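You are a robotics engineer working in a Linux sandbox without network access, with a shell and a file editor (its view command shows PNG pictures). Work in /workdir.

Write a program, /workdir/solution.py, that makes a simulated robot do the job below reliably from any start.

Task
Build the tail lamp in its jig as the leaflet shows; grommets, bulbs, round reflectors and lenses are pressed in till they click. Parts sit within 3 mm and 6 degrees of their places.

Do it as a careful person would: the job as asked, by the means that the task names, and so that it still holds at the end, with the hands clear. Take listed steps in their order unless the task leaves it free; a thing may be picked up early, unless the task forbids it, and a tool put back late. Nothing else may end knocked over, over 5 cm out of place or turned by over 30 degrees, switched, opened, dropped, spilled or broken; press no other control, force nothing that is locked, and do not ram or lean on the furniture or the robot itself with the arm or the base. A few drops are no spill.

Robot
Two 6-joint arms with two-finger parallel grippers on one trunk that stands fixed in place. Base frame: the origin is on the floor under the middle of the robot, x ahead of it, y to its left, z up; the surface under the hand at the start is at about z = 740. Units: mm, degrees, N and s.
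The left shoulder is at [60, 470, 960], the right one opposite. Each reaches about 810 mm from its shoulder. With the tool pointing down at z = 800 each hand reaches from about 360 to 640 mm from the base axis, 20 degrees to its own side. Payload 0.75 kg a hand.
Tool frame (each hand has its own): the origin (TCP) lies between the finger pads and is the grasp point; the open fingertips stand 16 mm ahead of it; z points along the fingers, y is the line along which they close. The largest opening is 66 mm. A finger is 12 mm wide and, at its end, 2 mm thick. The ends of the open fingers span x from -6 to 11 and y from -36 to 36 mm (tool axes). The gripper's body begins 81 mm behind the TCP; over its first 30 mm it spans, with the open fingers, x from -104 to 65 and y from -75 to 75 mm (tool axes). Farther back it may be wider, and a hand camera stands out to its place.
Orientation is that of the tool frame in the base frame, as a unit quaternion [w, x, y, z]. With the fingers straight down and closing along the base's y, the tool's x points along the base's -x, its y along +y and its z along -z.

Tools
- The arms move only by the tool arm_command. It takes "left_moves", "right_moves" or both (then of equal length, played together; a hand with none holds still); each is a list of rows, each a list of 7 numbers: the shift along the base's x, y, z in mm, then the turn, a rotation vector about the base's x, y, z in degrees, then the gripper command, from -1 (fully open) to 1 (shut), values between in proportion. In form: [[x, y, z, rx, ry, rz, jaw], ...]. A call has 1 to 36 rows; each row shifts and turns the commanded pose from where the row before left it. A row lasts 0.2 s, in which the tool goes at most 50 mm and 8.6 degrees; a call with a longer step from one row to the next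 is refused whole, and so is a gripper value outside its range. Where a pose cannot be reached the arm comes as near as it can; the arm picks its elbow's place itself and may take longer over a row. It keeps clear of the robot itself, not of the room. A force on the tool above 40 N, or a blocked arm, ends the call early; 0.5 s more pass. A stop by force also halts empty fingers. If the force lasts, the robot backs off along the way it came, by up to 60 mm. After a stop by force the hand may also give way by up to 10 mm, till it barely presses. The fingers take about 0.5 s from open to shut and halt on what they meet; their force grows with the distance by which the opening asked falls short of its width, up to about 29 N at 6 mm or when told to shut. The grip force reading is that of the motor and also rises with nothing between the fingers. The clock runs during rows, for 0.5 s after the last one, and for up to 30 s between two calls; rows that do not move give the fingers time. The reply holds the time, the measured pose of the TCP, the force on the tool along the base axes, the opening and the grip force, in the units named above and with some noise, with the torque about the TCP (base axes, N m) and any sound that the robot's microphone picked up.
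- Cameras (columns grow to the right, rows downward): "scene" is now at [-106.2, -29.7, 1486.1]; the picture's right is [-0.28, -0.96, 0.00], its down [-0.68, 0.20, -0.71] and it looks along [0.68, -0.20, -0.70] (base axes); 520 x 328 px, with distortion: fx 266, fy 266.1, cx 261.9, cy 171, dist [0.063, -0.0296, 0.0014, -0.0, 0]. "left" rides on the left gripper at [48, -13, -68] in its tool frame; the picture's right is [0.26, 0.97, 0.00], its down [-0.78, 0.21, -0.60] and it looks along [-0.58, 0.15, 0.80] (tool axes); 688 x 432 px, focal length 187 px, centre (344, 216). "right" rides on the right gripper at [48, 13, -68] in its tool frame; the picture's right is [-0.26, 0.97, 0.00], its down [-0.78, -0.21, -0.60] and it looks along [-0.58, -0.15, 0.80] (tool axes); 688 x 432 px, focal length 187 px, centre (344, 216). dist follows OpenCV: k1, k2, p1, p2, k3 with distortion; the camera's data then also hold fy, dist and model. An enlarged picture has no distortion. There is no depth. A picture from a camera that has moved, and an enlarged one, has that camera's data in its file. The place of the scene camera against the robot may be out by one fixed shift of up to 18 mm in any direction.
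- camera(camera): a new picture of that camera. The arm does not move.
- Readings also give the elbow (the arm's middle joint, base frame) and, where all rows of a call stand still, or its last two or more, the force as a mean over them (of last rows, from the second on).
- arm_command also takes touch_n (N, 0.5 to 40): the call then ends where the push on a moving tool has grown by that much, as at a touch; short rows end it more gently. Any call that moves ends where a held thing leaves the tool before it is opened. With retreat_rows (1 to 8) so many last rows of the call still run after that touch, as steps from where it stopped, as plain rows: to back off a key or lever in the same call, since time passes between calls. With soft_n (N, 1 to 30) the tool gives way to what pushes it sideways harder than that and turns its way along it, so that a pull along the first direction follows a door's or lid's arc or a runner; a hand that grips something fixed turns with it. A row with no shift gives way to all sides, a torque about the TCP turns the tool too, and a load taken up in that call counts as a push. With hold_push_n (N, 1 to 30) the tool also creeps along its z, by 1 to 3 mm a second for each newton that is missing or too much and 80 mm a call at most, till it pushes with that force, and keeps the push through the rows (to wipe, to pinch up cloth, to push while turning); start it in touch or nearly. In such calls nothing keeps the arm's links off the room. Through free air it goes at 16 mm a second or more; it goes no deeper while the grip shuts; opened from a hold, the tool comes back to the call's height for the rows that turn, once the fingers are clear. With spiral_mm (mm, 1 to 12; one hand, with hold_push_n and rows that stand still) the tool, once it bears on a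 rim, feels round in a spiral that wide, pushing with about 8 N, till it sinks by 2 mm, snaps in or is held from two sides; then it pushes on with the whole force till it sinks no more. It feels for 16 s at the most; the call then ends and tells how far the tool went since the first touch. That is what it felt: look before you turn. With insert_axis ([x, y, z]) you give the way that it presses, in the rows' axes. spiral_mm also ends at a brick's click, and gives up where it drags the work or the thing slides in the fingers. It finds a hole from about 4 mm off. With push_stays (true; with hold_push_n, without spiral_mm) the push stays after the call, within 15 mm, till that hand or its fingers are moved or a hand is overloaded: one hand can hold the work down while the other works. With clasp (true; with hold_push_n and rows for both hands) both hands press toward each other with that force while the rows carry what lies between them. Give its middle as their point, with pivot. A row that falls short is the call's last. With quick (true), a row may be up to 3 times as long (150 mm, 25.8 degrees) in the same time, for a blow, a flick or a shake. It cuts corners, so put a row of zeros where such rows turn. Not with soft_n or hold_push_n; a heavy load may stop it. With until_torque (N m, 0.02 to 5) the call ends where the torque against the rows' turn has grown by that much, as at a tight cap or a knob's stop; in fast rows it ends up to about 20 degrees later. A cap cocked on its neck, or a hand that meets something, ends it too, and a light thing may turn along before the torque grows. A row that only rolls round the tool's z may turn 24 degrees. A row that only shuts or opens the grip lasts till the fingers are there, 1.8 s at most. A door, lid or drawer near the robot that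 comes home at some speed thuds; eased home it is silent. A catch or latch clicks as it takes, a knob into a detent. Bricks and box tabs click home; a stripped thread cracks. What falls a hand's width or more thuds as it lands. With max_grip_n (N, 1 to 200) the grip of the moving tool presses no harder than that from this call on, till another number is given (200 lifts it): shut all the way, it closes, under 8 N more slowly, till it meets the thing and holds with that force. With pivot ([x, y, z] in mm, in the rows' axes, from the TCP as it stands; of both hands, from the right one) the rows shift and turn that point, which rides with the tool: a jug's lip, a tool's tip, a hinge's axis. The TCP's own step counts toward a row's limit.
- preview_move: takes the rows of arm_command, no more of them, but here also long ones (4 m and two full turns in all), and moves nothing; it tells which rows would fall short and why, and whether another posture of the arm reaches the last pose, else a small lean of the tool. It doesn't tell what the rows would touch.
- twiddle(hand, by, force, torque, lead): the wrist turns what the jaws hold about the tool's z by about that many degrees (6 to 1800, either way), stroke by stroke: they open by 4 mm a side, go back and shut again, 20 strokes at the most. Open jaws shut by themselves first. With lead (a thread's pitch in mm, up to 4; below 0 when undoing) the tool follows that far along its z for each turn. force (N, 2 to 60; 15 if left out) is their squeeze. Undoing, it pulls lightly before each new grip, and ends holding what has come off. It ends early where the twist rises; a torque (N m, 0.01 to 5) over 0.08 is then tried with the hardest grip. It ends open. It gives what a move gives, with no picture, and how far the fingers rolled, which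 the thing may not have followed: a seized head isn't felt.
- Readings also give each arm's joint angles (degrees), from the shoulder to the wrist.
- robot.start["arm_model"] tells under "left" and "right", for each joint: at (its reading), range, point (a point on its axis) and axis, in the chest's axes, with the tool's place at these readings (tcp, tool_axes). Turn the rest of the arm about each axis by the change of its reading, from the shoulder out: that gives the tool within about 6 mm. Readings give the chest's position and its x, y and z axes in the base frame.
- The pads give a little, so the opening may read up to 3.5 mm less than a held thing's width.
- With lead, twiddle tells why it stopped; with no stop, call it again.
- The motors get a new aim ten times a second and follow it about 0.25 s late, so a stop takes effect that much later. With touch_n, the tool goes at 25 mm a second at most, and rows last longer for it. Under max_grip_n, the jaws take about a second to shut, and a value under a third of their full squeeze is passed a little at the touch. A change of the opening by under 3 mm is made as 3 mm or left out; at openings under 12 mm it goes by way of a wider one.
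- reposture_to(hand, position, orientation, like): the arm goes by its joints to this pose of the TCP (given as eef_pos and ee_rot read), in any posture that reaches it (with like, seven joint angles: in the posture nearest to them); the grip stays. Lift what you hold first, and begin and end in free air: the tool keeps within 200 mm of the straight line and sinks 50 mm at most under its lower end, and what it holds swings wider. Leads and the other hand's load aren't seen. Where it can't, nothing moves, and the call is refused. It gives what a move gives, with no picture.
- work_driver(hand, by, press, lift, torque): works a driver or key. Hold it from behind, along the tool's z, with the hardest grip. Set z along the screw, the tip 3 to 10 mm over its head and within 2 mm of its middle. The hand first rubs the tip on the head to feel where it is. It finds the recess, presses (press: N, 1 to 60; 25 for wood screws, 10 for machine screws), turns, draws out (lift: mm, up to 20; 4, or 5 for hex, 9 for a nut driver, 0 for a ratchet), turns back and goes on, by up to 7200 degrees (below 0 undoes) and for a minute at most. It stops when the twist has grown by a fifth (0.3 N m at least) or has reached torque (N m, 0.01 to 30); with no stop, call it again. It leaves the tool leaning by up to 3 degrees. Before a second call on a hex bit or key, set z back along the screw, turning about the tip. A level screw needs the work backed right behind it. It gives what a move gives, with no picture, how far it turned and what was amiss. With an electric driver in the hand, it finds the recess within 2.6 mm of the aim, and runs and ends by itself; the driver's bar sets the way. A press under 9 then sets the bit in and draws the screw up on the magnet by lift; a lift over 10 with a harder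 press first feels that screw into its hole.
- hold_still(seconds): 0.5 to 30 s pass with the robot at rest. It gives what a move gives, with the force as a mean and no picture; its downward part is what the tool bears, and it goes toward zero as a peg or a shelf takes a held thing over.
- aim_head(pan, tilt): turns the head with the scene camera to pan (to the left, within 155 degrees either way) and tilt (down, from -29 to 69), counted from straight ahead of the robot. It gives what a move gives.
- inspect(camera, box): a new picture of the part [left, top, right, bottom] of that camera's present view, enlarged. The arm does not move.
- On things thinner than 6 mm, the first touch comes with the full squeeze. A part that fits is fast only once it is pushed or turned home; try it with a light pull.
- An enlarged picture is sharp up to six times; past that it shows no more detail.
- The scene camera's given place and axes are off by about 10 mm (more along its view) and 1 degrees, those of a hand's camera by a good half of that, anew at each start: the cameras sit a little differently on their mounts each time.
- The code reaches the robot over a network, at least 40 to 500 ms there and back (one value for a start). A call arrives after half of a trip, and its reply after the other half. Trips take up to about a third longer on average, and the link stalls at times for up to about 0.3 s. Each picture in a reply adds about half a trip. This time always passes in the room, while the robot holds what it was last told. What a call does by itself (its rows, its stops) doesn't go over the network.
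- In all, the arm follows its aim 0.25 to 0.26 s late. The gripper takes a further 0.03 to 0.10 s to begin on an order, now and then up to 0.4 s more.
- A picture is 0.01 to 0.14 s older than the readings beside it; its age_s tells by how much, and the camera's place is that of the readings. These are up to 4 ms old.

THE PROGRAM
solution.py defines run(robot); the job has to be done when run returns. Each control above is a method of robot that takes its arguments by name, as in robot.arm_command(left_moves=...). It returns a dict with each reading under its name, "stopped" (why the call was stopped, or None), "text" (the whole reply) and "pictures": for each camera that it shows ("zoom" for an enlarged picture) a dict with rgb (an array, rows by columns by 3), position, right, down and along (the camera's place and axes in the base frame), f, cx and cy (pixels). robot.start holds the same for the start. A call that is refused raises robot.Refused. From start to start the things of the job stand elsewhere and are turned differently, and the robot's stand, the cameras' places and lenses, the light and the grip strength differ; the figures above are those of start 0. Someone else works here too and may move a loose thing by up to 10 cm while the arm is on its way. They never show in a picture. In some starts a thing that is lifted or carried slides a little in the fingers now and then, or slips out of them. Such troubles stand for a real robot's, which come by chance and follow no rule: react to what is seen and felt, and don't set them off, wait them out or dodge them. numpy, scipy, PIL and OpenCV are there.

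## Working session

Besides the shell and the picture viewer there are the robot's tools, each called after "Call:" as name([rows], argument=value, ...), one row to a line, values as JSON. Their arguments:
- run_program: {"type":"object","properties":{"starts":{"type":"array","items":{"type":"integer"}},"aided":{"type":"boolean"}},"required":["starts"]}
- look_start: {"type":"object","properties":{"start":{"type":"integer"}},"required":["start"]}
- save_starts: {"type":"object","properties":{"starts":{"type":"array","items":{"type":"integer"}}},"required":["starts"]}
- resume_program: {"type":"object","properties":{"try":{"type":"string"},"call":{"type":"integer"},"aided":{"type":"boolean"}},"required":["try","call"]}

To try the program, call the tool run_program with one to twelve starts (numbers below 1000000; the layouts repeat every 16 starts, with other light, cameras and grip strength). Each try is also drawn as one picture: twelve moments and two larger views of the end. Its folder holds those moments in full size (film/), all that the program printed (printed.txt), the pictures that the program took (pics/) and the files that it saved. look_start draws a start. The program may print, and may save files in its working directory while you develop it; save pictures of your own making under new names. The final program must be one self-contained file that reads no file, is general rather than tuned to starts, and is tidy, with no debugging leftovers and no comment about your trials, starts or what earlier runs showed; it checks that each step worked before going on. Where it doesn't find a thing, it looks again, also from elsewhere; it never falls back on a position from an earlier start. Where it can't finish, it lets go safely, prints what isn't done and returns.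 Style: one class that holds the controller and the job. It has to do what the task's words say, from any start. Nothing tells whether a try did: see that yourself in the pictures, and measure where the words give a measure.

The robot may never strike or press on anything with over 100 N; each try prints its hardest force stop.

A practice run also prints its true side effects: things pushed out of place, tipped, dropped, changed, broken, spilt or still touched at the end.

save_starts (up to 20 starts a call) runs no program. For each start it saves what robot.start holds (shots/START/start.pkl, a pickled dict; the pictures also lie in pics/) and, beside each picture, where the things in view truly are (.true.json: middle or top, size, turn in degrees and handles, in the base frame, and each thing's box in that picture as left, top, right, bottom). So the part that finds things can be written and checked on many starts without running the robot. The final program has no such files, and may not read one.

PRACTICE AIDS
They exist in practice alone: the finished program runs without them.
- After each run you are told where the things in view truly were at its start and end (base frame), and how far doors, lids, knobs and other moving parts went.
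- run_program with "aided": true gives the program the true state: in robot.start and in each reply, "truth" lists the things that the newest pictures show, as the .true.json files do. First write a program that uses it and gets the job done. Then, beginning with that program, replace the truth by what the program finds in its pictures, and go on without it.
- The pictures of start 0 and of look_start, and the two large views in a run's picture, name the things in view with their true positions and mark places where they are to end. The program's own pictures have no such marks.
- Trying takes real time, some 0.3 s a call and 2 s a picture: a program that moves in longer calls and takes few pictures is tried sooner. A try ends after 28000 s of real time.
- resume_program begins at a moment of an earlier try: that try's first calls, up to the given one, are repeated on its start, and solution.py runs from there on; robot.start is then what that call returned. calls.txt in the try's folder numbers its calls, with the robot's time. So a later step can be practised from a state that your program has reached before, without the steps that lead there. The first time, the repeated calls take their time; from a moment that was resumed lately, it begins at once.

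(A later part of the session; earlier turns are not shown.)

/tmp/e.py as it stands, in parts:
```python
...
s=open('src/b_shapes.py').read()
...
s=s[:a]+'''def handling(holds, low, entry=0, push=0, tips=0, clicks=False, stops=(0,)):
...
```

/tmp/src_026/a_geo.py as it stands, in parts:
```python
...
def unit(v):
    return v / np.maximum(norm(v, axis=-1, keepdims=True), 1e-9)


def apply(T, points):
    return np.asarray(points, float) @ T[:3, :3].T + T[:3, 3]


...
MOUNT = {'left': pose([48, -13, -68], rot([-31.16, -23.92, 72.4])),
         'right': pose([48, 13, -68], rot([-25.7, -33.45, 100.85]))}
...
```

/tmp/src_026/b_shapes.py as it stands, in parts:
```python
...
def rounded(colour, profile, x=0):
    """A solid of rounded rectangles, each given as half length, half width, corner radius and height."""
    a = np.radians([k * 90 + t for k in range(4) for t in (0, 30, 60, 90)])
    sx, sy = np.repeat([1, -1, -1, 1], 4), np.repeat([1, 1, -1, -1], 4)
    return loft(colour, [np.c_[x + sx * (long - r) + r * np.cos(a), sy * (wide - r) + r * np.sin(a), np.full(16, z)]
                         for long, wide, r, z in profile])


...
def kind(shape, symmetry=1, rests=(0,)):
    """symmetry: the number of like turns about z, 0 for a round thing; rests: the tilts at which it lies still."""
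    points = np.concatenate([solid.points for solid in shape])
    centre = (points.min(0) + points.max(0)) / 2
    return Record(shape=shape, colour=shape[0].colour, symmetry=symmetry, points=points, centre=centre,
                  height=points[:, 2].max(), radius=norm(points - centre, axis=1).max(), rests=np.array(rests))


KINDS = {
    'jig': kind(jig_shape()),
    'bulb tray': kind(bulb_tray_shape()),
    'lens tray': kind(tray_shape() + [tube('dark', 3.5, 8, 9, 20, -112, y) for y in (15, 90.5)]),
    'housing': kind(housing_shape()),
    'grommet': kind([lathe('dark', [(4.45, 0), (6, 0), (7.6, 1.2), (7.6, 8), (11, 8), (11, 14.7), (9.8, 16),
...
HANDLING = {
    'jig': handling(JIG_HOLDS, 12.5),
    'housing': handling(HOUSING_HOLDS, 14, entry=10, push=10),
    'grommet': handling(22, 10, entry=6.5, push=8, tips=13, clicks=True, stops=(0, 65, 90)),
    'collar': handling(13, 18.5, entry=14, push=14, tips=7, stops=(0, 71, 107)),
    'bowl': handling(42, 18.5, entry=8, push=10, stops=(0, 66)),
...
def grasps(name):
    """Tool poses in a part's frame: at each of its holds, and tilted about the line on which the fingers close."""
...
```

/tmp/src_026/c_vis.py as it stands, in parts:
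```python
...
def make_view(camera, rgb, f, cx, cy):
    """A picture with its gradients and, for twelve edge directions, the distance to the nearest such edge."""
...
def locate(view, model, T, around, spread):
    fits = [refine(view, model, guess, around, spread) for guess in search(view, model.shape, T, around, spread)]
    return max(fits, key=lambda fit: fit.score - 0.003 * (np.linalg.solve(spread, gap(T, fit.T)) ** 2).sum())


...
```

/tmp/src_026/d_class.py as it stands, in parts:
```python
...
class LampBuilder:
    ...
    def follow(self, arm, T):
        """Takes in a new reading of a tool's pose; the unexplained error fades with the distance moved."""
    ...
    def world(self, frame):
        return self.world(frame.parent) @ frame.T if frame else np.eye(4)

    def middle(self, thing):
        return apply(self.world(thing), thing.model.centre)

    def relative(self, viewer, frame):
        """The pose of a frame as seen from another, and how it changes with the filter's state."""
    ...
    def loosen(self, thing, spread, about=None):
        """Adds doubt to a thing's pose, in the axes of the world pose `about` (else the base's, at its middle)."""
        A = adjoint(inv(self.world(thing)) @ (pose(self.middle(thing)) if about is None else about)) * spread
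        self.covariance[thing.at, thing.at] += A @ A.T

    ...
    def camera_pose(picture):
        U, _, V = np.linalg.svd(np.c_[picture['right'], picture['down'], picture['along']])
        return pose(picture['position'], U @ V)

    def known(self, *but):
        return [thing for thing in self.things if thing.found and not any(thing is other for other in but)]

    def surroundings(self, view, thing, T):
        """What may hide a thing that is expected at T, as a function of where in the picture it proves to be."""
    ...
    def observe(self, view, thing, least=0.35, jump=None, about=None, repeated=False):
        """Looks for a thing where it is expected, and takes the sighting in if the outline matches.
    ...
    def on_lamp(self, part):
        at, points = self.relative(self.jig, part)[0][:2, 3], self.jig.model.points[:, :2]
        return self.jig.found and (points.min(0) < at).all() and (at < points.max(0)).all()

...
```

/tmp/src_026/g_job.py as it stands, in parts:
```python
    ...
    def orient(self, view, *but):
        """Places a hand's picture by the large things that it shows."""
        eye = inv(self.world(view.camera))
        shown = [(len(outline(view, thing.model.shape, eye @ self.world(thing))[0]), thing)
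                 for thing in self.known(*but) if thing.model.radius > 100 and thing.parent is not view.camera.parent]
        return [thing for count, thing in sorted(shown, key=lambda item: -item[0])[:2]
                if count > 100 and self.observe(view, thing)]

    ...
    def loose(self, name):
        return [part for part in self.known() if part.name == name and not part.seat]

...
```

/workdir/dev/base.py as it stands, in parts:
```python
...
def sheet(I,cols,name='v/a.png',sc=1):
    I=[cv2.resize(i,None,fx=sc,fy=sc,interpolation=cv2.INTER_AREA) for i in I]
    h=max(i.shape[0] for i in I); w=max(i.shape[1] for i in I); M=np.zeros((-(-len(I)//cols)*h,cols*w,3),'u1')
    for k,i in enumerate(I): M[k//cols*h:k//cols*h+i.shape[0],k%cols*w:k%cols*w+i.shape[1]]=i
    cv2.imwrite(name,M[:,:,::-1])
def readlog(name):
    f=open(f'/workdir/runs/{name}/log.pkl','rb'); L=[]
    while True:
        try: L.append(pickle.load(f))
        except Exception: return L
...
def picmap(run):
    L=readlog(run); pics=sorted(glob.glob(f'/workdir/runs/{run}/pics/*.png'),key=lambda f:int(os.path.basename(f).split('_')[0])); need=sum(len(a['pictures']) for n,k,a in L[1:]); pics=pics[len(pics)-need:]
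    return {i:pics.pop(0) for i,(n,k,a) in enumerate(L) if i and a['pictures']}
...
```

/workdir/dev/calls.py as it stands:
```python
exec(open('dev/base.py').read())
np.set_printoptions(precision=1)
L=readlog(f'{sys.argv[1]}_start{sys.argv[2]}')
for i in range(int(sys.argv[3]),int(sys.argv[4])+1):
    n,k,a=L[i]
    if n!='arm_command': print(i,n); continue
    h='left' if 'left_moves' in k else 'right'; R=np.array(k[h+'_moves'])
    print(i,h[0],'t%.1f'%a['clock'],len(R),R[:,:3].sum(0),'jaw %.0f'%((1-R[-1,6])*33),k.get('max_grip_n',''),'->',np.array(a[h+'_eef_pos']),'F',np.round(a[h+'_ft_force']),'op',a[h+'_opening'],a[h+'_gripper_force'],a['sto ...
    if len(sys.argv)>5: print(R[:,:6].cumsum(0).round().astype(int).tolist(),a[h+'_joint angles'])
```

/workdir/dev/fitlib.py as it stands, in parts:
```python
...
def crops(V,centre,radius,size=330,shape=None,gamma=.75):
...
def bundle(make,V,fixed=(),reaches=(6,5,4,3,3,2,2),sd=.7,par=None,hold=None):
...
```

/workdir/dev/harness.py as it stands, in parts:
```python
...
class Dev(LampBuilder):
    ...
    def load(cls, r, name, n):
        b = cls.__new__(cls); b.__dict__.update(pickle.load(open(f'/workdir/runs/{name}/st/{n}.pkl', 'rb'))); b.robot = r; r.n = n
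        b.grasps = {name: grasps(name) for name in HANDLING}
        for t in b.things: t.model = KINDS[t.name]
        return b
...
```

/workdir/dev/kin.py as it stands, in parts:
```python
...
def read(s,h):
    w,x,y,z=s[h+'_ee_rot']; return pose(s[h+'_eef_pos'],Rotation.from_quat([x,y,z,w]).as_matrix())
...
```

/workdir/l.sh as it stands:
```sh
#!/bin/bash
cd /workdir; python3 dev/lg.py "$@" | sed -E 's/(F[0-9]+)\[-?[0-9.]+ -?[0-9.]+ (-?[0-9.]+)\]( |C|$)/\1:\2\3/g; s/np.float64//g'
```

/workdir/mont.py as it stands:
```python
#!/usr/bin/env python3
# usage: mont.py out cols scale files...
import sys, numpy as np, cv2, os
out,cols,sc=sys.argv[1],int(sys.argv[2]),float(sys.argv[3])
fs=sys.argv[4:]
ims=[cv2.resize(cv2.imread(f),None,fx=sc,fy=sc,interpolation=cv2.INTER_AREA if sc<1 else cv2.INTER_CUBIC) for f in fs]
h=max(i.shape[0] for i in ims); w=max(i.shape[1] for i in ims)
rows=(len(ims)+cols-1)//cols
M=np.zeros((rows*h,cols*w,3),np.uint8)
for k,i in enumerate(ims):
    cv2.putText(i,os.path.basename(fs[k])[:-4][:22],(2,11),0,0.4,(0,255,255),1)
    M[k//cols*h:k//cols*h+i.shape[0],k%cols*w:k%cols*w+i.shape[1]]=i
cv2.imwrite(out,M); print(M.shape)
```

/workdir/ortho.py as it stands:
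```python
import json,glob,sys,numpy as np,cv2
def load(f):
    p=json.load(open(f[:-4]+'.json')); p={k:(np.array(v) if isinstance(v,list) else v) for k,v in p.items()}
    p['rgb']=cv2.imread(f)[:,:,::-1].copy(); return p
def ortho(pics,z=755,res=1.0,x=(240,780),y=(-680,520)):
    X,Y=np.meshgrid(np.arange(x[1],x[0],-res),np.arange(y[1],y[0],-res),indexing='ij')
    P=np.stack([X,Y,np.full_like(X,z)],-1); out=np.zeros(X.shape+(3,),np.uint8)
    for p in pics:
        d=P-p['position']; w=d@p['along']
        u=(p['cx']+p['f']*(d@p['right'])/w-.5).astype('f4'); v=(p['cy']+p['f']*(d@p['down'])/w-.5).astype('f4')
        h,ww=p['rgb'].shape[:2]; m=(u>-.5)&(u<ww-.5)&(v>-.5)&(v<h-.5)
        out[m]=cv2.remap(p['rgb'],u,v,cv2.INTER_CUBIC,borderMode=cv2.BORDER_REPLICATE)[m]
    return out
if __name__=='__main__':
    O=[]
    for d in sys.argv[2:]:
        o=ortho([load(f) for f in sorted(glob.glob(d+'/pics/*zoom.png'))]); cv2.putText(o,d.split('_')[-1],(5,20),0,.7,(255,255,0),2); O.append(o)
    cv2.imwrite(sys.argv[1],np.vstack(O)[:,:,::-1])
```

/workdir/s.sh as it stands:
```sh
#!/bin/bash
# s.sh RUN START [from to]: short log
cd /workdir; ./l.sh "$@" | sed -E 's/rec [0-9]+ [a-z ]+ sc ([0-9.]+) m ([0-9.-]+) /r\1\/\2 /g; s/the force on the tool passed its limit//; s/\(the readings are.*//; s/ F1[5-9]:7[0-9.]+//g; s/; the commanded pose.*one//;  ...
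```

```bash
cd /workdir && cat >> dev/base.py <<'E'
def loadstate(run,n):
    b=LampBuilder.__new__(LampBuilder); b.__dict__.update(pickle.load(open(f'/workdir/runs/{run}/st/{n}.pkl','rb'))); b.grasps={k:grasps(k) for k in HANDLING}
    for t in b.things: t.model=KINDS[t.name]
    return b
def viewat(b,L,P,n):
    name,k,a=L[n]; p=list(a['pictures'].values())[0]; rgb=cv2.imread(P[n])[:,:,::-1].copy()
    b.reply=next(x[2] for x in L[n::-1] if 'left_opening' in x[2]); arm=b.arms[k['camera']]
    b.follow(arm,b.camera_pose(p)@inv(MOUNT[arm.hand])); return make_view(arm.camera,rgb,p['f'],p['cx'],p['cy'])
E
cat > dev/c11.py <<'E'
exec(open('dev/fitlib.py').read()); import re
V={'red lens':[],'amber lens':[]}
for d in sorted(glob.glob('runs/026_*')):
    run=d[5:]; txt=open(d+'/dbg.txt').read(); L=readlog(run); P=picmap(run)
    for m in re.finditer(r'DONE (\w+ lens).* C .*\nSTATE (\d+)',txt):
        n=int(m[2]); b=loadstate(run,n)
        if n not in P or L[n][1]['camera']=='scene': continue
        v=viewat(b,L,P,n); eye=inv(b.world(v.camera))
        for t in b.known():
            if t.name.endswith('lens') and t.seat:
                w=Record(**vars(v)); w.T=w.T0=eye@b.world(t); w.blk=b.surroundings(v,t,w.T)(w.T); V[t.name].append(w)
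    for m in list(re.finditer(r'STATE (\d+).*\nEXAM (\w+ lens) \[(.*?)\]',txt))[:3]:
        n=int(m[1]); b=loadstate(run,n); t=min(b.loose(m[2]),key=lambda t:norm(b.middle(t)-np.array(m[3].split(),float)))
        if b.on_lamp(t): continue
        for k in [k for k in sorted(P) if k>n][:2]:
            v=viewat(b,L,P,k); b.orient(v,t); b.surprise=lambda *a:0; b.loosen(t,[3,3,0,0,0,3]); b.observe(v,t); v.T=v.T0=b.relative(v.camera,t)[0]; v.blk=b.surroundings(v,t,v.T)(v.T); V[t.name].append(v)
for name,half in (('red lens',58),('amber lens',29)):
    def make(a=half,b=28,h=36,r=1,e=3,ez=3,draft=0):
        top=[(a-draft-e+e*np.cos(t),b-draft-e+e*np.cos(t),r,h-ez+ez*np.sin(t)) for t in np.radians([0,22,45,67,90])]
        return [rounded('red',[(0,0,0,0),(a,b,r,0),*top,(0,0,0,h)])]
    print(name,len(V[name])); par=bundle(make,V[name],sd=2,hold=[.7,.7,.7,.4,.4,.4]); bundle(make,V[name],sd=2,hold=[2,2,2,1,1,1],fixed=('b',),par=dict(par,b=27.9))
    sheet(crops(V[name][:8],[0,0,18],half*1.6,380,make(**par)),4,'v/a%d.png'%half)
E
python3 dev/c11.py
```

```text
red lens 25
a=57.97(0.16) b=27.82(0.17) h=36.54(0.59) r=1.27(0.50) e=3.47(1.47) ez=2.97(1.00) draft=-0.10(0.16) | good 0.92 rms 0.27
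a=58.05(0.26) h=36.60(0.74) r=1.48(0.46) e=3.82(1.46) ez=3.48(1.00) draft=-0.08(0.14) | good 0.93 rms 0.25
amber lens 20
a=28.96(0.11) b=28.09(0.10) h=36.83(0.34) r=1.99(0.27) e=3.46(0.66) ez=5.01(0.65) draft=-0.05(0.10) | good 0.96 rms 0.27
a=28.77(0.10) h=36.90(0.40) r=1.87(0.26) e=3.25(0.58) ez=5.54(0.67) draft=-0.21(0.09) | good 0.96 rms 0.25
```

View /workdir/v/a29.png

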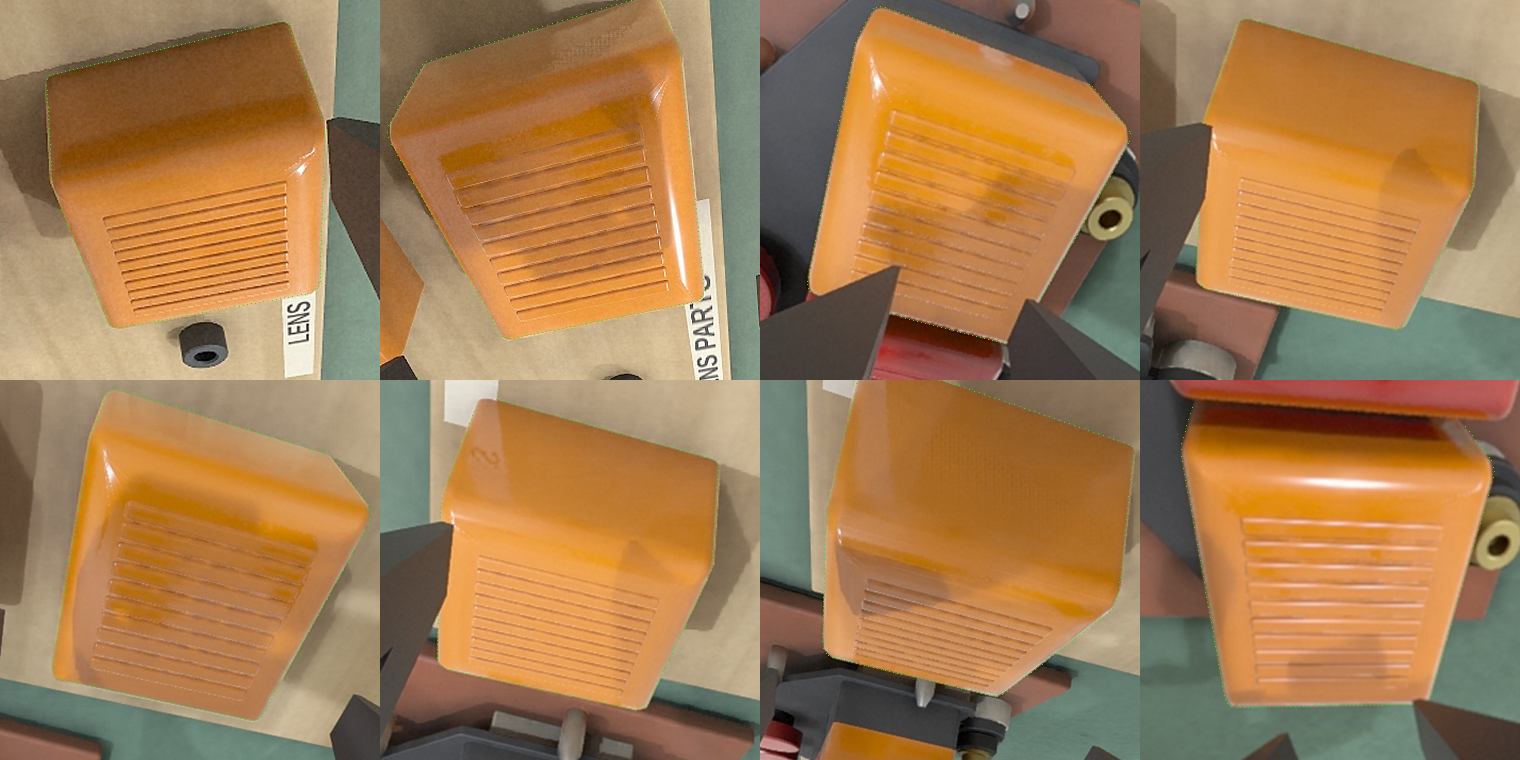

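```bash
cd /workdir && cat >> dev/c11.py <<'E'
    for v in V[name]:
        out=[]
        for sh in (KINDS[name].shape,make(**par),make(half,28,36,2,3,3,0),make(half,28,36,2,4,4,0)):
            f=locate(v,kind(sh,2),v.T0,lambda _:v.blk,np.diag([4,4,4,1,1,1.])); c=[0,0,18]; out.append('%5.1f %.2f'%(norm(apply(f.T,c))-norm(apply(v.T0,c)),f.score))
        print('%3.0f el%3.0f'%(norm(v.T0[:3,3]),np.degrees(np.arcsin(unit(inv(v.T0)[:3,3])[2]))),*out,sep=' |')
E
python3 dev/c11.py | tail -22
```

```text
a=28.96(0.11) b=28.09(0.10) h=36.83(0.34) r=1.99(0.27) e=3.46(0.66) ez=5.01(0.65) draft=-0.05(0.10) | good 0.96 rms 0.27
a=28.77(0.10) h=36.90(0.40) r=1.87(0.26) e=3.25(0.58) ez=5.54(0.67) draft=-0.21(0.09) | good 0.96 rms 0.25
202 el 45 |  0.1 0.72 | -1.5 0.75 | -1.5 0.75 | -2.2 0.75
145 el 65 | -0.3 0.85 | -0.8 0.87 | -1.1 0.85 | -1.8 0.85
150 el 69 |  1.2 0.91 |  0.9 0.94 |  0.8 0.91 |  0.0 0.92
200 el 45 |  0.4 0.84 |  0.5 0.88 | -0.2 0.84 | -0.4 0.84
151 el 66 | -0.3 0.84 | -0.6 0.85 | -0.7 0.86 | -1.4 0.85
199 el 46 |  0.0 0.82 |  0.4 0.85 | -0.5 0.84 | -1.0 0.82
137 el 40 | -0.5 0.73 | -0.4 0.82 | -0.8 0.76 | -0.9 0.82
141 el 65 |  1.5 0.91 |  1.0 0.93 |  1.0 0.91 |  0.3 0.92
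198 el 44 | -0.5 0.69 | -0.2 0.72 | -0.8 0.71 | -1.2 0.73
142 el 70 | -0.0 0.74 | -0.1 0.79 | -0.8 0.74 | -0.9 0.79
154 el 71 |  1.8 0.93 |  1.3 0.94 |  1.3 0.94 |  0.4 0.92
200 el 45 |  2.0 0.77 |  0.7 0.78 |  0.1 0.75 | -0.4 0.77
157 el 69 |  0.3 0.81 | -0.1 0.84 | -0.3 0.80 | -0.9 0.82
200 el 46 |  0.7 0.79 |  0.4 0.85 | -0.2 0.79 | -1.0 0.84
142 el 40 | -1.3 0.69 | -0.8 0.85 | -1.1 0.75 | -1.5 0.88
147 el 73 |  1.6 0.90 |  0.9 0.90 |  1.1 0.88 |  0.2 0.90
203 el 46 |  0.3 0.76 |  0.2 0.79 | -0.6 0.80 | -1.8 0.83
140 el 67 | -0.0 0.76 | -0.6 0.78 | -0.6 0.79 | -1.3 0.79
198 el 45 |  1.3 0.81 |  0.4 0.84 |  0.5 0.82 | -0.5 0.85
131 el 55 | -0.1 0.68 | -0.3 0.69 | -0.7 0.68 | -1.5 0.66
```

```bash
cd /workdir && cat > v.sh <<'E'
#!/bin/bash
# verbose log without the wide duplicates
cd /workdir; ./s.sh $1 $2 $3 $4 v | sed -E 's/see ([0-9]+) ([a-z ]+) sc ([0-9.]+) (\[[^]]*\]) see \1 \2 sc ([0-9.]+) (\[[^]]*\])/<\1 \2 \3\4 W\5>/g'
E
chmod +x v.sh; ./v.sh 026 47 796 826 | cut -c1-1100; echo; ./s.sh 026 37 760 963 | cut -c1-200
```

```text
 grip 796 55.1 32.6 <799 red lens 0.77[-1.4 0.1 1.5 -0.1 0.1 -0.1] W0.74> <799 housing 0.62[0.3 -0.9 0.5 0.3 1.1 -0.6] W0.69> inhand 799 [-1.3 0.2 1.4 0.3 0.1 -0.2] set 801 2 [1.3 0.3 2] <802 red lens 0.80[0.5 0.2 1.2 -0.2 -0.7 0.1] W0.77> NIS16 <802 housing 0.68[0.1 1.4 -0.1 0.1 0.5 0.2] W0.66> inhand 802 [0.3 0.2 1 0.1 -0.6 0] set 806 4 [-1.3 2.1 -2.3]
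hover 806 [-1.3 2.1 7.7] F0[-0.5 0.6 6.7]0.1[-4 8 0]55.1 F4[-1.9 1.8 2.5]1.0[0 1 2]55.1 F7[-2.1 1.2 1]1.0[-1 6 9]55.1 F10[-2.4 1 1.4]1.3[6 -5 8]55.1 <812 red lens 0.81[0.2 0.1 0.1 0.2 -0.5 0.1] W0.82> <812 housing 0.47[2.7 -0.6 -1.7 -0.2 0.2 0.5] W0.55> inhand 812 [0 0 0.1 0.1 -0.5 0.1] set 814 2 [-0.5 -0.9 0.3]
hover 814 [-0.5 -0.9 10.3] F0[-0.1 -1.4 9]0.5[-3 4 3]55.1 F4[-0.7 -0.7 8.5]0.4[-2 5 6]55.1 F7[-1.4 -0.6 8.1]0.5[3 -1 10]55.1 set 820 2 [-0.6 -0.3 -1.3] <821 red lens 0.83[0.5 0 0.1 -0.2 -1.2 0] W0.84> <821 housing 0.53[1.7 -0.5 -1.3 0.3 0.8 -0.6] W0.47> inhand 821 [0.1 0 0.1 -0.1 -1.2 0] set 825 4 [0.2 -0.7 -1.6]
hover 825 [1.2 -0.7 8.4] F0[1.2 -0.8 8.3]2.2[-6 9 5]55.1

 F18:2C DONE reflector tries 2 C t=1233 [0 0 0] e[103.2 -387.7 26] tilt 0/25
@764 EXAM reflector [331 433 750] lean 26 cost 1.2 left r0.91/1.21 lean 25 moved [0.5 0 -0.4] r0.87/0.84 lean 25 moved [-0.1 0.5 0.5] e[5.9 -1.8 0.4] tilt 25/25
TAKE reflector left w38 cost 1.0 gtilt -22 slant 7 seat [30 -58] grip 777 36.3 30.0
hover 785 [0.4 0.9 11.2] F0:5.4 F4:3.7 F7:3.7 F10:3.3 F14:2.5C DONE reflector tries 1 C t=1280 [0 0 0] e[2.7 -1.2 -1.1] tilt 0/0
@794 EXAM red lens [411 386 765] lean 2 cost 0.1 left NIS23 e[6.7 -0.9 -2] yaw 79/79 tilt 0/0
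TAKE red lens left w56 cost 0.1 gtilt 15 slant 15 seat [0 0] grip 803 55.0 30.3
!! 805 stopped in row 6 (left hand): the held thing left the tool
SETBACK 805 the left arm was stopped: stopped in row 6 (left hand): the held thing left the tool
@817 EXAM red lens [538 375 767] lean 2 cost 0.1 left e[7.2 -0.7 -2.7] yaw 78/79 tilt 1/180
TAKE red lens left w56 cost 0.1 gtilt 15 slant 14 seat [0 0] grip 826 55.0 29.7
hover 836 [-0.5 -9.2 32.5] F0:32.3 F4:32.5 F7:32.5
hover 844 [0 -5.8 31.7] F0:31.6 F4:32 F7:31.6
hover 855 [-0.7 -3.5 32.2] F0:32.2 F4:32.1 F7:32.1
hover 863 [-1.5 -2.1 31.6] F0:31.6 F4:31.6 F7:31.5
hover 874 [-1.5 -1.7 32.6] F0:32.5 F4:32.2 F7:32.2
hover 882 [-2.4 -2.4 31.8] F0:31.4 F4:31.5 F7:31.6
hover 893 [-3.5 -2 31.7] F0:31.6 F4:31.6 F7:31.6
hover 901 [-4.1 -1.2 31.4] F0:31.2 F4:31.3 F7:31.3 NIS16
hover 912 [-2 -3.2 31.9] F0:31.7 F4:31.8 F7:31.7
SETBACK 916 the red lens does not go in F2:766.1
@935 EXAM red lens [497 429 755] lean 2 cost 0.5 left NIS22 e[10.5 -1.3 -2.7] yaw 179/179 tilt 12/167
TAKE red lens left w56 cost 0.6 gtilt 15 slant 19 seat [0 0]
SETBACK 953 the fingers did not get round the red lens
END quit
```

```bash
cd /workdir && python3 dev/calls.py 026 37 802 809 | cut -c1-170; grep -h -B3 'left the tool' runs/02[2-6]*/dbg.txt | grep -E '^!!|grip' | cut -c1-60 | tr '\n' ';'; echo; grep -l 'left the tool' runs/02[2-6]*/dbg.txt | tr '\n' ' '; ls -d runs/02[2-6]* | wc -l; ./s.sh 026 36 380 610 | cut -c1-260
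```

```text
802 l t1290.9 2 [ 7.5 -2.8  7.5] jaw 65  -> [405.3 394.7 782. ] F [ 0. -1. -3.] op 65.9 0.0  
803 l t1292.3 3 [0. 0. 0.] jaw 0 200 -> [405.4 394.8 782.9] F [-3. -0.  0.] op 55.0 30.3  
804 l t1293.6 3 [ 0.8 -2.4 34.6] jaw 0  -> [406.1 394.8 813.7] F [-0. -0. -4.] op 55.0 29.8  
805 l t1295.9 18 [ -12.  -398.1   33. ] jaw 0  -> [440.8 330.4 870.4] F [-0. -0. -0.] op 0.0 22.5 stopped in row 6 (left hand): the held thing left the tool; the commande
806 l t1296.9 2 [0. 0. 0.] jaw 0  -> [440.9 330.4 870.5] F [-1.  1. -1.] op 0.0 22.6  
807 l t1298.5 3 [0. 0. 0.] jaw 62 200 -> [440.9 330.2 870.5] F [-2. -0. -0.] op 61.9 0.1  
808 l t1299.9 4 [ 1.7 -1.8 45.3] jaw 62  -> [440.4 330.8 906.8] F [-0. -0. -3.] op 61.9 0.1  
809 l t1304.2 18 [-252.4  289.6  138.8] jaw 62  -> [ 194.9  616.9 1058.2] F [3. 2. 2.] op 61.9 0.0  
  grip 56 55.4 32.8;!! 58 stopped in row 1 (left hand): the held thing left the ;!! 148 stopped in row 3 (left hand): the held thing left the;!! 484 stopped in row 3 (right hand): the held thing left th;  grip 345 11.8 32.8;!! 346 stopped in row 4 (right hand): the held thing left th;  grip 803 55.0 30.3;!! 805 stopped in row 6 (left hand): the held thing left the;
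runs/023_start2/dbg.txt runs/025_start36/dbg.txt runs/025_start37/dbg.txt runs/026_start36/dbg.txt runs/026_start37/dbg.txt 30

@381 EXAM collar [396 -132 749] lean 71 cost 1.1 left r0.66/0.65 lean 70 moved [0.2 -1.1 -1.5] r0.54/0.15 lean 65 moved [-0.6 0.9 0.6] e[0 2.2 0.8] tilt 70/70
TAKE collar left w13 cost 0.8 gtilt 30 slant 40 seat [92 48] grip 394 11.6 33.5
hover 401 [-0.3 -0.5 17.7] F0:14.9 F4:9.4 F7:4.6 F10:1 F14:0.9 DONE collar tries 1 t=857 [0.2 0.1 0.4] e[-0.1 2.6 0] tilt 0/0
@412 EXAM bowl [652 -528 753] lean 1 cost 2.8 right r0.79/1.03 lean 0 moved [1.1 -0.1 -0.4] e[-0.3 2.1 0] tilt 0/0
TAKE bowl right w42 cost -0.0 gtilt 23 slant 22 seat [-27 0] grip 422 40.6 33.0
hover 429 [0.6 0.5 10.9] F0:9.2 F4:4.1 F7:1.6 F10:1.4 DONE bowl tries 1 t=911 [0.2 0.2 0.3] e[0.4 2.8 0.3] tilt 0/0
@439 EXAM bowl [654 -364 762] lean 0 cost 2.9 right r0.81/1.02 lean 0 moved [0.2 -0.6 -0.3] e[-0.3 1.6 0] tilt 0/0
TAKE bowl right w42 cost -0.1 gtilt 23 slant 22 seat [27 0] grip 446 40.4 32.9
hover 454 [0.3 -0.7 10.2] F0:9.9 F4:8.9 F7:1.9 F10:1.9 DONE bowl tries 1 t=959 [0.1 -0.4 0.1] e[0.8 2 -0.1] tilt 0/0
@464 EXAM bowl [719 -311 758] lean 20 cost 2.9 right r0.61/0.57 lean 22 moved [1 0 -0.7] r0.70/0.71 lean 22 moved [0 -0.3 -0.2] e[-0.4 1.8 0.5] tilt 22/21
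TAKE bowl right w42 cost 3.0 gtilt 52 slant 31 seat [92 0] grip 475 40.4 32.7
hover 484 [-1.3 -0.5 8.1] F0:9.5 F4:9.4 F7:2 F10:1.8 DONE bowl tries 1 t=1011 [-0.4 0.1 0] e[1.5 1.8 -0.3] tilt 0/0
@494 EXAM bowl [707 -180 757] lean 20 cost 6.7 right r0.00/0.05 lean 0 moved [3.2 0.1 -4.1] r0.00/-0.37 lean 2 moved [-0.4 1.2 -3.7]
SETBACK 499 the bowl is not where it was seen
@509 EXAM bowl [347 -73 770] lean 90 cost 5.1 right r0.45/-0.18 lean 47 moved [-6.3 -8 -0.7] NIS24 r0.60/0.02 lean 48 moved [-19.9 3.7 -0.7]
SETBACK 513 the bowl is not where it was seen survey 523 missing ['bowl']
@523 survey 531 missing ['bowl'] r0.20/0.10 lean 72 moved [82.1 -338.2 -2] r0.30/0.11 lean 178 moved [153.2 -258.8 -7.3] r0.15/0.01 lean 70 moved [90.9 -259.3 -2.5] r0.18/0.01 lean 61 moved [98.8 -180.2 -2.5] r0.27/0.05 lean 179 moved [157 -333.2 -7.8] r0.29/0
TAKE bowl right w42 cost 1.8 gtilt 30 slant 34 seat [-92 0]
SETBACK 545 the bowl is not where it was seen survey 555 missing ['bowl']
@555 survey 563 missing ['bowl'] r0.19/0.07 lean 72 moved [-163.6 32.5 1.1] r0.23/0.13 lean 70 moved [-86.5 124.4 0.7] r0.10/-0.03 lean 69 moved [-153.2 110.6 0.6] r0.20/0.01 lean 61 moved [-145.6 189.9 0.6] r0.31/0.09 lean 179 moved [-91.7 38.4 -4.5] r0.31/0.
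TAKE bowl right w42 cost 3.5 gtilt 23 slant 31 seat [-92 0]
SETBACK 577 the bowl is not where it was seen
@587 EXAM bowl [841 -160 762] lean 97 cost inf right r0.29/0.03 lean 23 moved [45.9 2.6 -5] r0.59/0.52 lean 20 moved [37.3 -5.5 -5.4] r0.00/-0.49 lean 0 moved [8.6 5.5 -4.1] e[169.1 15.8 0.1] tilt 20/22
SETBACK 593 there is no way to take the bowl
END quit
```

```bash
cd /workdir && ./v.sh 026 36 494 499 | cut -c1-600; ./s.sh 026 37 | grep -B2 'not where it was seen' | cut -c1-260;  ./s.sh 026 47 | grep -B2 'not where it was seen' | cut -c1-260; ./s.sh 026 35 560 760 | cut -c1-230 | grep -v ^hover; ls runs/026_start36/o | grep -E '^049' | tr '\n' ' '
```

```text
 <494 housing 0.69[-0.7 -0.3 0 -0.1 0.1 0.1] W0.67> <494 bowl 0.85[-0.4 0 0.1 0 0 0.6] W0.84> DONE bowl tries 1 t=1011 [-0.4 0.1 0] e[1.5 1.8 -0.3] tilt 0/0
@494 EXAM bowl [707 -180 757] lean 20 cost 6.7 right see 497 bulb tray sc 0.68 [0.6 0 1 -0.1 0.4 -0.1] r0.00/0.05 lean 0 moved [3.2 0.1 -4.1] see 499 bulb tray sc 0.66 [0.3 0.6 0.7 0 0.4 -0.1] r0.00/-0.37 lean 2 moved [-0.4 1.2 -3.7]
SETBACK 499 the bowl is not where it was seen
hover 422 [0.8 -1 9.3] F0:4.1 F4:2.2 F7:2 F10:2 DONE bowl tries 1 t=711 [-0.1 -0.2 0.1] e[2.5 -0.2 -0.1] tilt 0/0
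@432 EXAM bowl [611 -309 765] lean 63 cost 1.7 right r0.18/0.15 lean 71 moved [15.4 -1.7 -6.6] r0.58/0.30 lean 92 moved [9.4 4.8 -3.8]
SETBACK 436 the bowl is not where it was seen
--
hover 495 [0.5 -0.4 14.7] F0:9.5 F4:8.5 F7:8.4 F10:8.3 F14:8.2 F18:1.3 F22:-0.4C DONE white bulb tries 1 C t=839 [0 0 0] e[1.6 -0.9 -0.1] yaw 180/0 tilt 0/0
@506 EXAM white bulb [703 -263 751] lean 96 cost inf right r0.29/0.22 lean 88 moved [-1.1 0.3 -1.2] r0.32/0.25 lean 92 moved [-1.1 1.1 -0.9]
SETBACK 510 the white bulb is not where it was seen
@488 EXAM bowl [740 -250 760] lean 80 cost 12.1 right r0.83/0.51 lean 78 moved [-1.9 0.9 -0.3] r0.28/0.32 lean 179 moved [4.8 3.7 -6.3] e[262.7 -222.1 -27.3] tilt 77/0
TAKE bowl right w42 cost 8.4 gtilt 45 slant 44 seat [-27 0]
SETBACK 494 the bowl is not where it was seen

SETBACK 593 the white bulb does not go in F2:779
@611 EXAM white bulb [364 -228 771] lean 0 cost 15.2 right r0.74/0.76 lean 1 moved [-1.1 1.7 -0.9] spin 613 21 margin 0.1 yaw 80/88 tilt 1/0 e[-5.1 -5 -0.1] yaw 80/88 tilt 1/0
TAKE white bulb right w20 cost -0.1 gtilt 7 slant 8 seat [-27 0] spin 615 3 margin 0.5 yaw 83/88 tilt 0/0 grip 619 18.0 32.7 spin 621 -3 margin 0.3 yaw 80/90 tilt 0/1 spin 623 3 margin 0.7 yaw 89/96 tilt 1/1
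@662 EXAM white bulb [505 -400 759] lean 90 cost 15.0 right r0.30/-0.32 lean 1 moved [-18 2.5 11.1] r0.27/-0.07 lean 87 moved [4 4.1 0.1]
SETBACK 666 the white bulb is not where it was seen
@676 EXAM white bulb [663 -258 750] lean 92 cost 24.9 right r0.40/0.15 lean 95 moved [-0.5 12 0.8] r0.30/0.19 lean 85 moved [-0.3 11.5 -0.2]
SETBACK 680 the white bulb is not where it was seen survey 690 missing ['white bulb']
@690 survey 698 missing ['white bulb'] r0.17/0.10 lean 0 moved [-203.7 -102.1 19.5] r0.31/-0.03 lean 1 moved [-149 -78.7 19.5] r0.22/-0.01 lean 1 moved [-209.6 -126.8 19.5] r0.35/0.08 lean 87 moved [-205.6 -55.2 8.6] r0.00/0.13 le
SETBACK 708 the white bulb is not where it was seen survey 718 missing ['white bulb']
@718 survey 726 missing ['white bulb'] r0.16/-0.15 lean 93 moved [-84.8 -7.3 0.7] r0.20/-0.12 lean 91 moved [-62.6 44.5 0.1] r0.18/0.03 lean 1 moved [24.2 64.7 11] r0.19/-0.18 lean 1 moved [-89.9 14.9 11] r0.21/0.07 lean 93 moved 
TAKE white bulb right w20 cost 14.9 gtilt 60 slant 31 seat [27 0] stop (([428., -556., 740]), 0) spin 738 -9 margin 0.9 yaw 80/80 tilt 90/90
!! 750 stopped in row 5 (right hand):  at 41 N 
SETBACK 750 the right arm was stopped: stopped in row 5 (right hand):  at 41 N 
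END quit
0490_bowl.jpg 0490_bowlW.jpg 0490_housing.jpg 0490_housingW.jpg 0494_bowl.jpg 0494_bowlW.jpg 0494_housing.jpg 0494_housingW.jpg 0497_Rbowl.jpg 0497_bulbtray.jpg 0499_Rbowl.jpg 0499_bulbtray.jpg 
```

```bash
cd /workdir && python3 mont.py /tmp/m.jpg 3 0.75 runs/026_start36/o/{0497_Rbowl,0499_Rbowl}.jpg runs/026_start37/o/{0434_Rbowl,0436_Rbowl,0508_Rwhitebulb}.jpg runs/026_start47/o/049[02]_Rbowl.jpg runs/026_start35/o/{0664,0666}_Rwhitebulb.jpg
```

```text
(972, 1548, 3)
```

View /tmp/m.jpg

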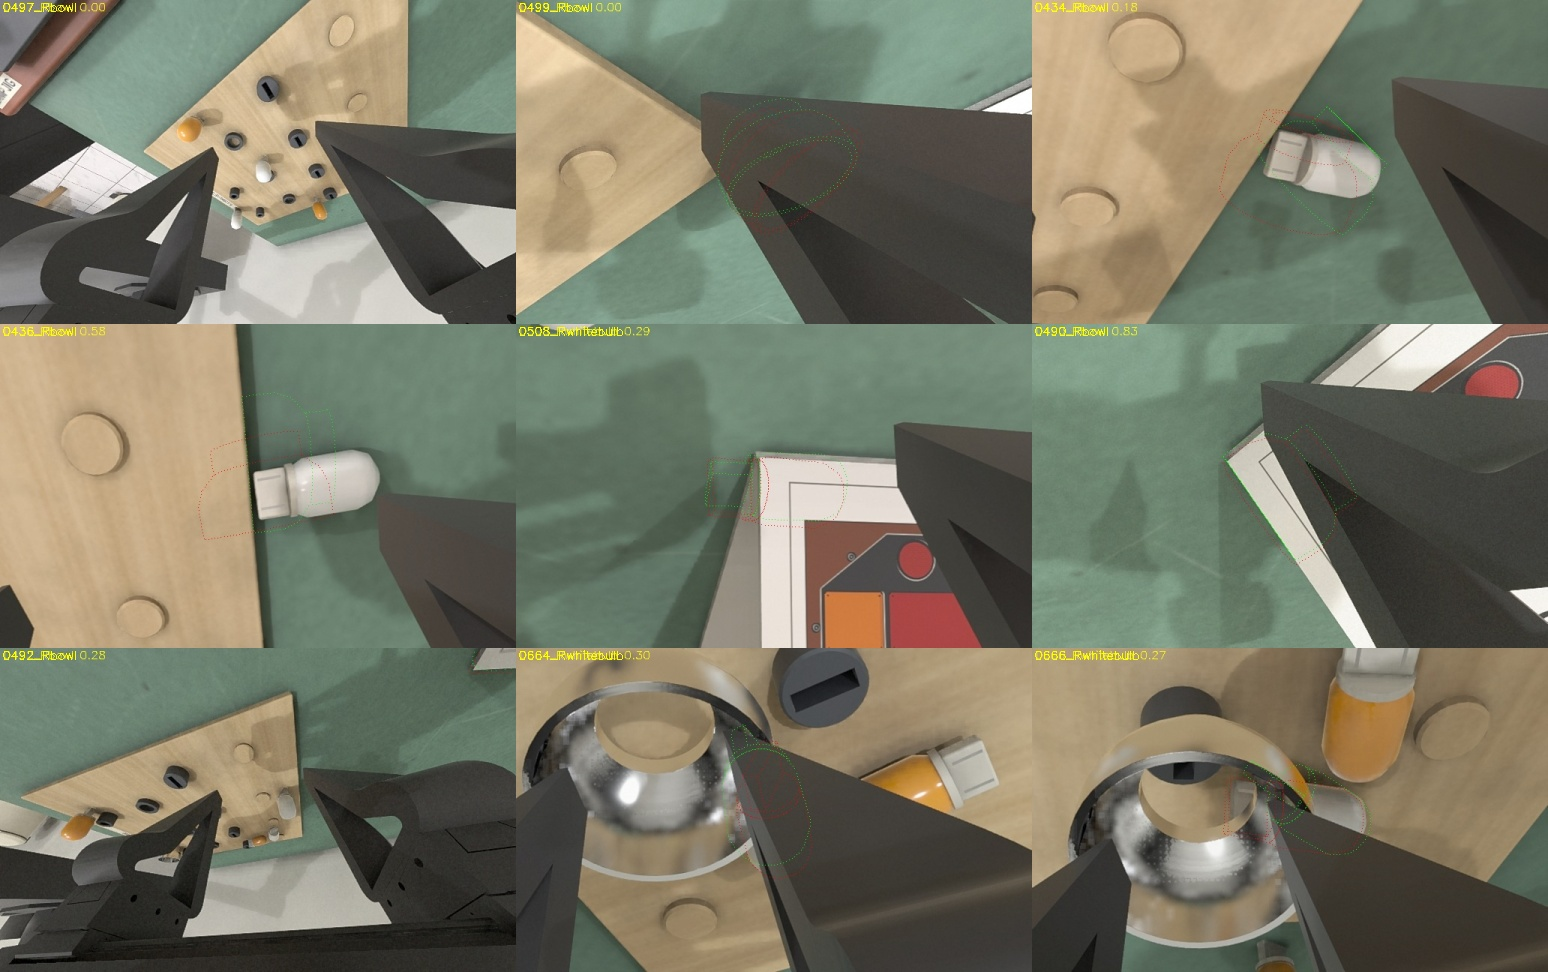

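```bash
cd /workdir && ./s.sh 026 35 495 662 | cut -c1-260; ls runs/026_start35/o | grep -E '^06[2-6].*bulb.jpg' | tr '\n' ' '; python3 dev/calls.py 026 35 655 664 | cut -c1-110
```

```text
 F4:2 F7:2 F10:1.9 DONE bowl tries 1 t=839 [-0.2 -0.1 0.2] e[0.3 -5.4 0.7] tilt 1/0
@503 EXAM white bulb [444 -342 770] lean 0 cost 15.2 right r0.73/0.55 lean 0 moved [0 -1.6 -0.1] spin 505 0 margin 0.8 yaw 57/59 tilt 0/0 e[-7.4 -8.2 -0.5] yaw 57/59 tilt 0/0
TAKE white bulb right w20 cost -0.1 gtilt 15 slant 15 seat [-27 0] spin 507 0 margin 1.4 yaw 57/59 tilt 0/0 grip 512 18.6 32.8 spin 514 0 margin 1.6 yaw 58/59 tilt 2/0 spin 517 -3 margin 1.5 yaw 83/112 tilt 3/2
hover 520 [-0.6 -0.2 14.3] F0:11.7 F4:11.3 F7:11.3
hover 526 [0.5 0.4 14.7] F0:11.7 F4:11.6 F7:11.6
hover 535 [1 0.6 15.3] F0:11.8 F4:11.9 F7:11.9
hover 543 [-1.1 -0.9 12] F0:11.8 F4:11.7 F7:11.7
hover 553 [-0.1 0.9 15.8] F0:11.4 F4:11.4 F7:11.4
hover 561 [-0.1 -1.9 11.6] F0:11.7 F4:11.4 F7:11.4
hover 571 [0.4 1.4 16.7] F0:11.6 F4:11.6 F7:11.5
hover 579 [1.6 0.2 12.2] F0:11.5 F4:11.5 F7:11.4
hover 589 [0.9 -1.7 16] F0:11.8 F4:11.8 F7:11.7
SETBACK 593 the white bulb does not go in F2:779
@611 EXAM white bulb [364 -228 771] lean 0 cost 15.2 right r0.74/0.76 lean 1 moved [-1.1 1.7 -0.9] spin 613 21 margin 0.1 yaw 80/88 tilt 1/0 e[-5.1 -5 -0.1] yaw 80/88 tilt 1/0
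TAKE white bulb right w20 cost -0.1 gtilt 7 slant 8 seat [-27 0] spin 615 3 margin 0.5 yaw 83/88 tilt 0/0 grip 619 18.0 32.7 spin 621 -3 margin 0.3 yaw 80/90 tilt 0/1 spin 623 3 margin 0.7 yaw 89/96 tilt 1/1
hover 629 [0.8 0.3 15.3] F0:10 F4:9.6 F7:9.6
hover 634 [0 -0.8 14.6] F0:11.4 F4:9.4 F7:9.2
hover 645 [0.3 0.4 15] F0:11.8 F4:11.8 F7:11.6
hover 653 [-0.4 0.8 15.4] F0:10.1 F4:7 F7:2.2 F10:1.5 F14:0.7C DONE white bulb tries 4 C t=1069 [0 0 0] e[0.1 -4.9 0.3] yaw 86/88 tilt 0/0
@662 EXAM white bulb [505 -400 759] lean 90 cost 15.0 right
0621_whitebulb.jpg 0623_whitebulb.jpg 0625_whitebulb.jpg 0641_whitebulb.jpg 0662_whitebulb.jpg 0664_Rwhitebulb.jpg 0666_Rwhitebulb.jpg 655 r t1060.3 4 [-2.2 -2.3 -5. ] jaw 0  -> [351.    9.5 821.2] F [1. 1. 2.] op 18.3 32.8  
656 r t1061.8 4 [-5.5 -1.1 -9.9] jaw 0  -> [351.    9.9 816.3] F [2. 1. 5.] op 18.3 32.6  
657 r t1063.2 4 [-1.9 -1.4 -7.4] jaw 0  -> [351.   10.  815.7] F [ 1.  1. 13.] op 18.3 32.7  
658 r t1064.7 4 [-0.7  1.6 -3.8] jaw 0  -> [351.3  10.1 814.9] F [-0. -4. 14.] op 18.3 32.8  snap
659 r t1065.8 2 [11.3  5.7 26.5] jaw 0  -> [351.5   9.8 815.1] F [3. 6. 3.] op 18.3 32.8  
660 r t1067.3 3 [0. 0. 0.] jaw 26 200 -> [351.5   9.7 814.9] F [2. 6. 1.] op 25.4 0.1  
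661 r t1068.7 4 [ 1.   1.4 39.2] jaw 26  -> [351.7   8.5 842.2] F [ 1.  0. -3.] op 25.7 0.1  
662 inspect
663 r t1077.9 18 [ 101.9 -413.5  -40.5] jaw 66  -> [ 455.7 -397.1  825.8] F [ 1. -0.  2.] op 27.3 0.1  
664 inspect
```

```bash
cd /workdir && python3 mont.py /tmp/m.jpg 3 0.75 runs/026_start35/o/{0517,0531,0585,0625,0641,0662}_whitebulb.jpg; python3 dev/calls.py 026 35 514 521 | cut -c1-110; ./s.sh 026 32 470 610 | grep -v '^hover.*F7:1[01]' | cut -c1-230; ./s.sh 026 43 540 680 | grep -v '^hover.*F7:1[01]'| cut -c1-230
```

```text
514 inspect
515 r t870.1 36 [-46.1 274.4  38. ] jaw 0  -> [412.2 -56.6 862.3] F [-5. -6.  0.] op 18.3 33.0  
516 r t873.4 13 [-60.4  62.5 -18.3] jaw 0  -> [351.1   8.4 846. ] F [1. 1. 2.] op 18.3 32.8  
517 inspect
518 r t875.9 3 [  3.8   1.1 -12.9] jaw 0  -> [350.8   9.1 831.6] F [-6. -9.  0.] op 18.3 33.4  
519 inspect
520 r t878.1 2 [ 0.6 -0.2 -3.4] jaw 0  -> [351.8   8.9 827.2] F [-7. -7.  1.] op 18.3 33.7  
521 r t879.6 4 [-1.1  1.2 -6.1] jaw 0  -> [352.4   9.9 824.6] F [-6. -8.  3.] op 18.3 33.3  
 F4:7.7 F7:2.5 F10:2 F14:1.9 F18:1.8 F22:0.9C DONE white bulb tries 1 C t=885 [0 0 0] e[-10.6 -1.8 0] yaw 178/0 tilt 0/0
@479 EXAM white bulb [333 -410 770] lean 0 cost 0.1 right r0.76/0.92 lean 0 moved [0.1 0.4 -0.1] spin 481 0 margin 0.6 yaw 86/80 tilt 0/0 e[-11 -1.4 -0.1] yaw 86/80 tilt 0/0
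TAKE white bulb right w20 cost 0.1 gtilt 7 slant 7 seat [27 0] spin 483 0 margin 0.6 yaw 86/80 tilt 0/0 grip 488 18.2 33.2 spin 490 -9 margin 0.2 yaw 77/80 tilt 1/1 spin 492 0 margin 0.2 yaw 178/1 tilt 1/2
hover 497 [-0.8 0 14.1] F0:10.1 F4:9 F7:9
hover 505 [-0.1 -0.4 13.7] F0:10.3 F4:9.1 F7:9.2
hover 513 [1.6 -0.4 14.2] F0:12.1 F4:12.2 F7:12.2
hover 518 [-0.8 -1 13.1] F0:10.6 F4:9.9 F7:8.9
hover 525 [0 1.3 15.9] F0:9.8 F4:9 F7:9
hover 542 [-2.7 0.7 13.2] F0:12 F4:12.1 F7:12
hover 548 [2.5 0.7 15] F0:12.2 F4:12.2 F7:12.2
hover 558 [1 -1.6 15.5] F0:12 F4:12.2 F7:12
SETBACK 562 the white bulb does not go in F2:770.5
@580 EXAM white bulb [467 -219 762] lean 0 cost -0.1 right r0.74/0.91 lean 0 moved [1 -0.2 -1] spin 582 0 margin 0.3 yaw 176/4 tilt 0/0 e[-11.2 -3.5 -0.1] yaw 176/4 tilt 0/0
TAKE white bulb right w20 cost -0.1 gtilt 15 slant 15 seat [27 0] spin 584 3 margin 0.9 yaw 179/4 tilt 0/0 grip 587 18.5 32.4 NIS62 spin 589 0 margin 1.1 yaw 179/3 tilt 0/0 spin 591 3 margin 1.6 yaw 1/2 tilt 1/1
hover 596 [0.5 0.3 13.3] F0:7.8 F4:3.3 F7:1.8 F10:1.5 F14:0.6C DONE white bulb tries 1 C t=1077 [0 0 0] e[-10.3 -2 1.7] yaw 178/179 tilt 0/0
@605 EXAM amber bulb [434 -560 771] lean 2 cost -0.1 right r0.59/0.73 lean 0 moved [0.1 -0.8 -0.9] spin 607 -33 margin 0.4 yaw 102/104 tilt 2/0 r0.59/0.73 lean 1 moved [-0.7 -1.9 2.3] spin 609 0 margin 1.1 yaw 102/104 tilt 0/0 e[-
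TAKE amber bulb right w20 cost -0.1 gtilt 15 slant 15 seat [92 0]

hover 541 [-0.7 0 12] F0:12.1 F4:8.6 F7:1.8 F10:1.4 F14:1.4 F18:0.8C DONE amber bulb tries 1 C t=828 [0 0 0] e[2.5 0.6 -0.5] yaw 171/171 tilt 0/0
@551 EXAM amber bulb [656 -513 761] lean 0 cost -0.1 right r0.82/0.95 lean 0 moved [-1.7 0.6 0.1] spin 553 3 margin 0.2 yaw 60/72 tilt 1/0 e[3.1 1.4 -0.1] yaw 60/72 tilt 1/0
TAKE amber bulb right w20 cost -0.1 gtilt 15 slant 16 seat [92 0] spin 555 -9 margin 0.1 yaw 51/72 tilt 0/0 grip 558 18.2 32.9 spin 560 -3 margin 0.2 yaw 48/71 tilt 1/1 spin 562 0 margin 0.3 yaw 172/15 tilt 0/1
SETBACK 634 the amber bulb does not go in F2:771.1
@652 EXAM amber bulb [411 -133 762] lean 0 cost -0.1 right r0.72/0.84 lean 0 moved [0.9 0.7 -0.7] spin 654 24 margin 0.0 yaw 33/20 tilt 1/0 e[2.8 0 0.1] yaw 33/20 tilt 1/0
TAKE amber bulb right w20 cost -0.1 gtilt 15 slant 14 seat [92 0] spin 656 -6 margin 0.6 yaw 27/20 tilt 1/0 grip 660 18.5 32.7 spin 662 -6 margin 1.6 yaw 21/20 tilt 1/0 spin 664 0 margin 3.1 yaw 171/170 tilt 1/1
hover 670 [-0.4 -0.1 14.9] F0:9.9 F4:6.4 F7:1.6 F10:1.4 F14:0.3C DONE amber bulb tries 1 C t=998 [0 0 0] e[2.5 0 0.2] yaw 171/170 tilt 0/0
@679 EXAM reflector [438 430 749] lean 26 cost 10.7 left[ WARN:0@0.016] global loadsave.cpp:275 findDecoder imread_('runs/026_start35/o/0531_whitebulb.jpg'): can't open/read file: check file path/integrity
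Traceback (most recent call last):
  File "/workdir/mont.py", line 6, in <module>
    ims=[cv2.resize(cv2.imread(f),None,fx=sc,fy=sc,interpolation=cv2.INTER_AREA if sc<1 else cv2.INTER_CUBIC) for f in fs]
         ~~~~~~~~~~^^^^^^^^^^^^^^^^^^^^^^^^^^^^^^^^^^^^^^^^^^^^^^^^^^^^^^^^^^^^^^^^^^^^^^^^^^^^^^^^^^^^^^^^^^
cv2.error: OpenCV(4.12.0) /io/opencv/modules/imgproc/src/resize.cpp:4208: error: (-215:Assertion failed) !ssize.empty() in function 'resize'
```

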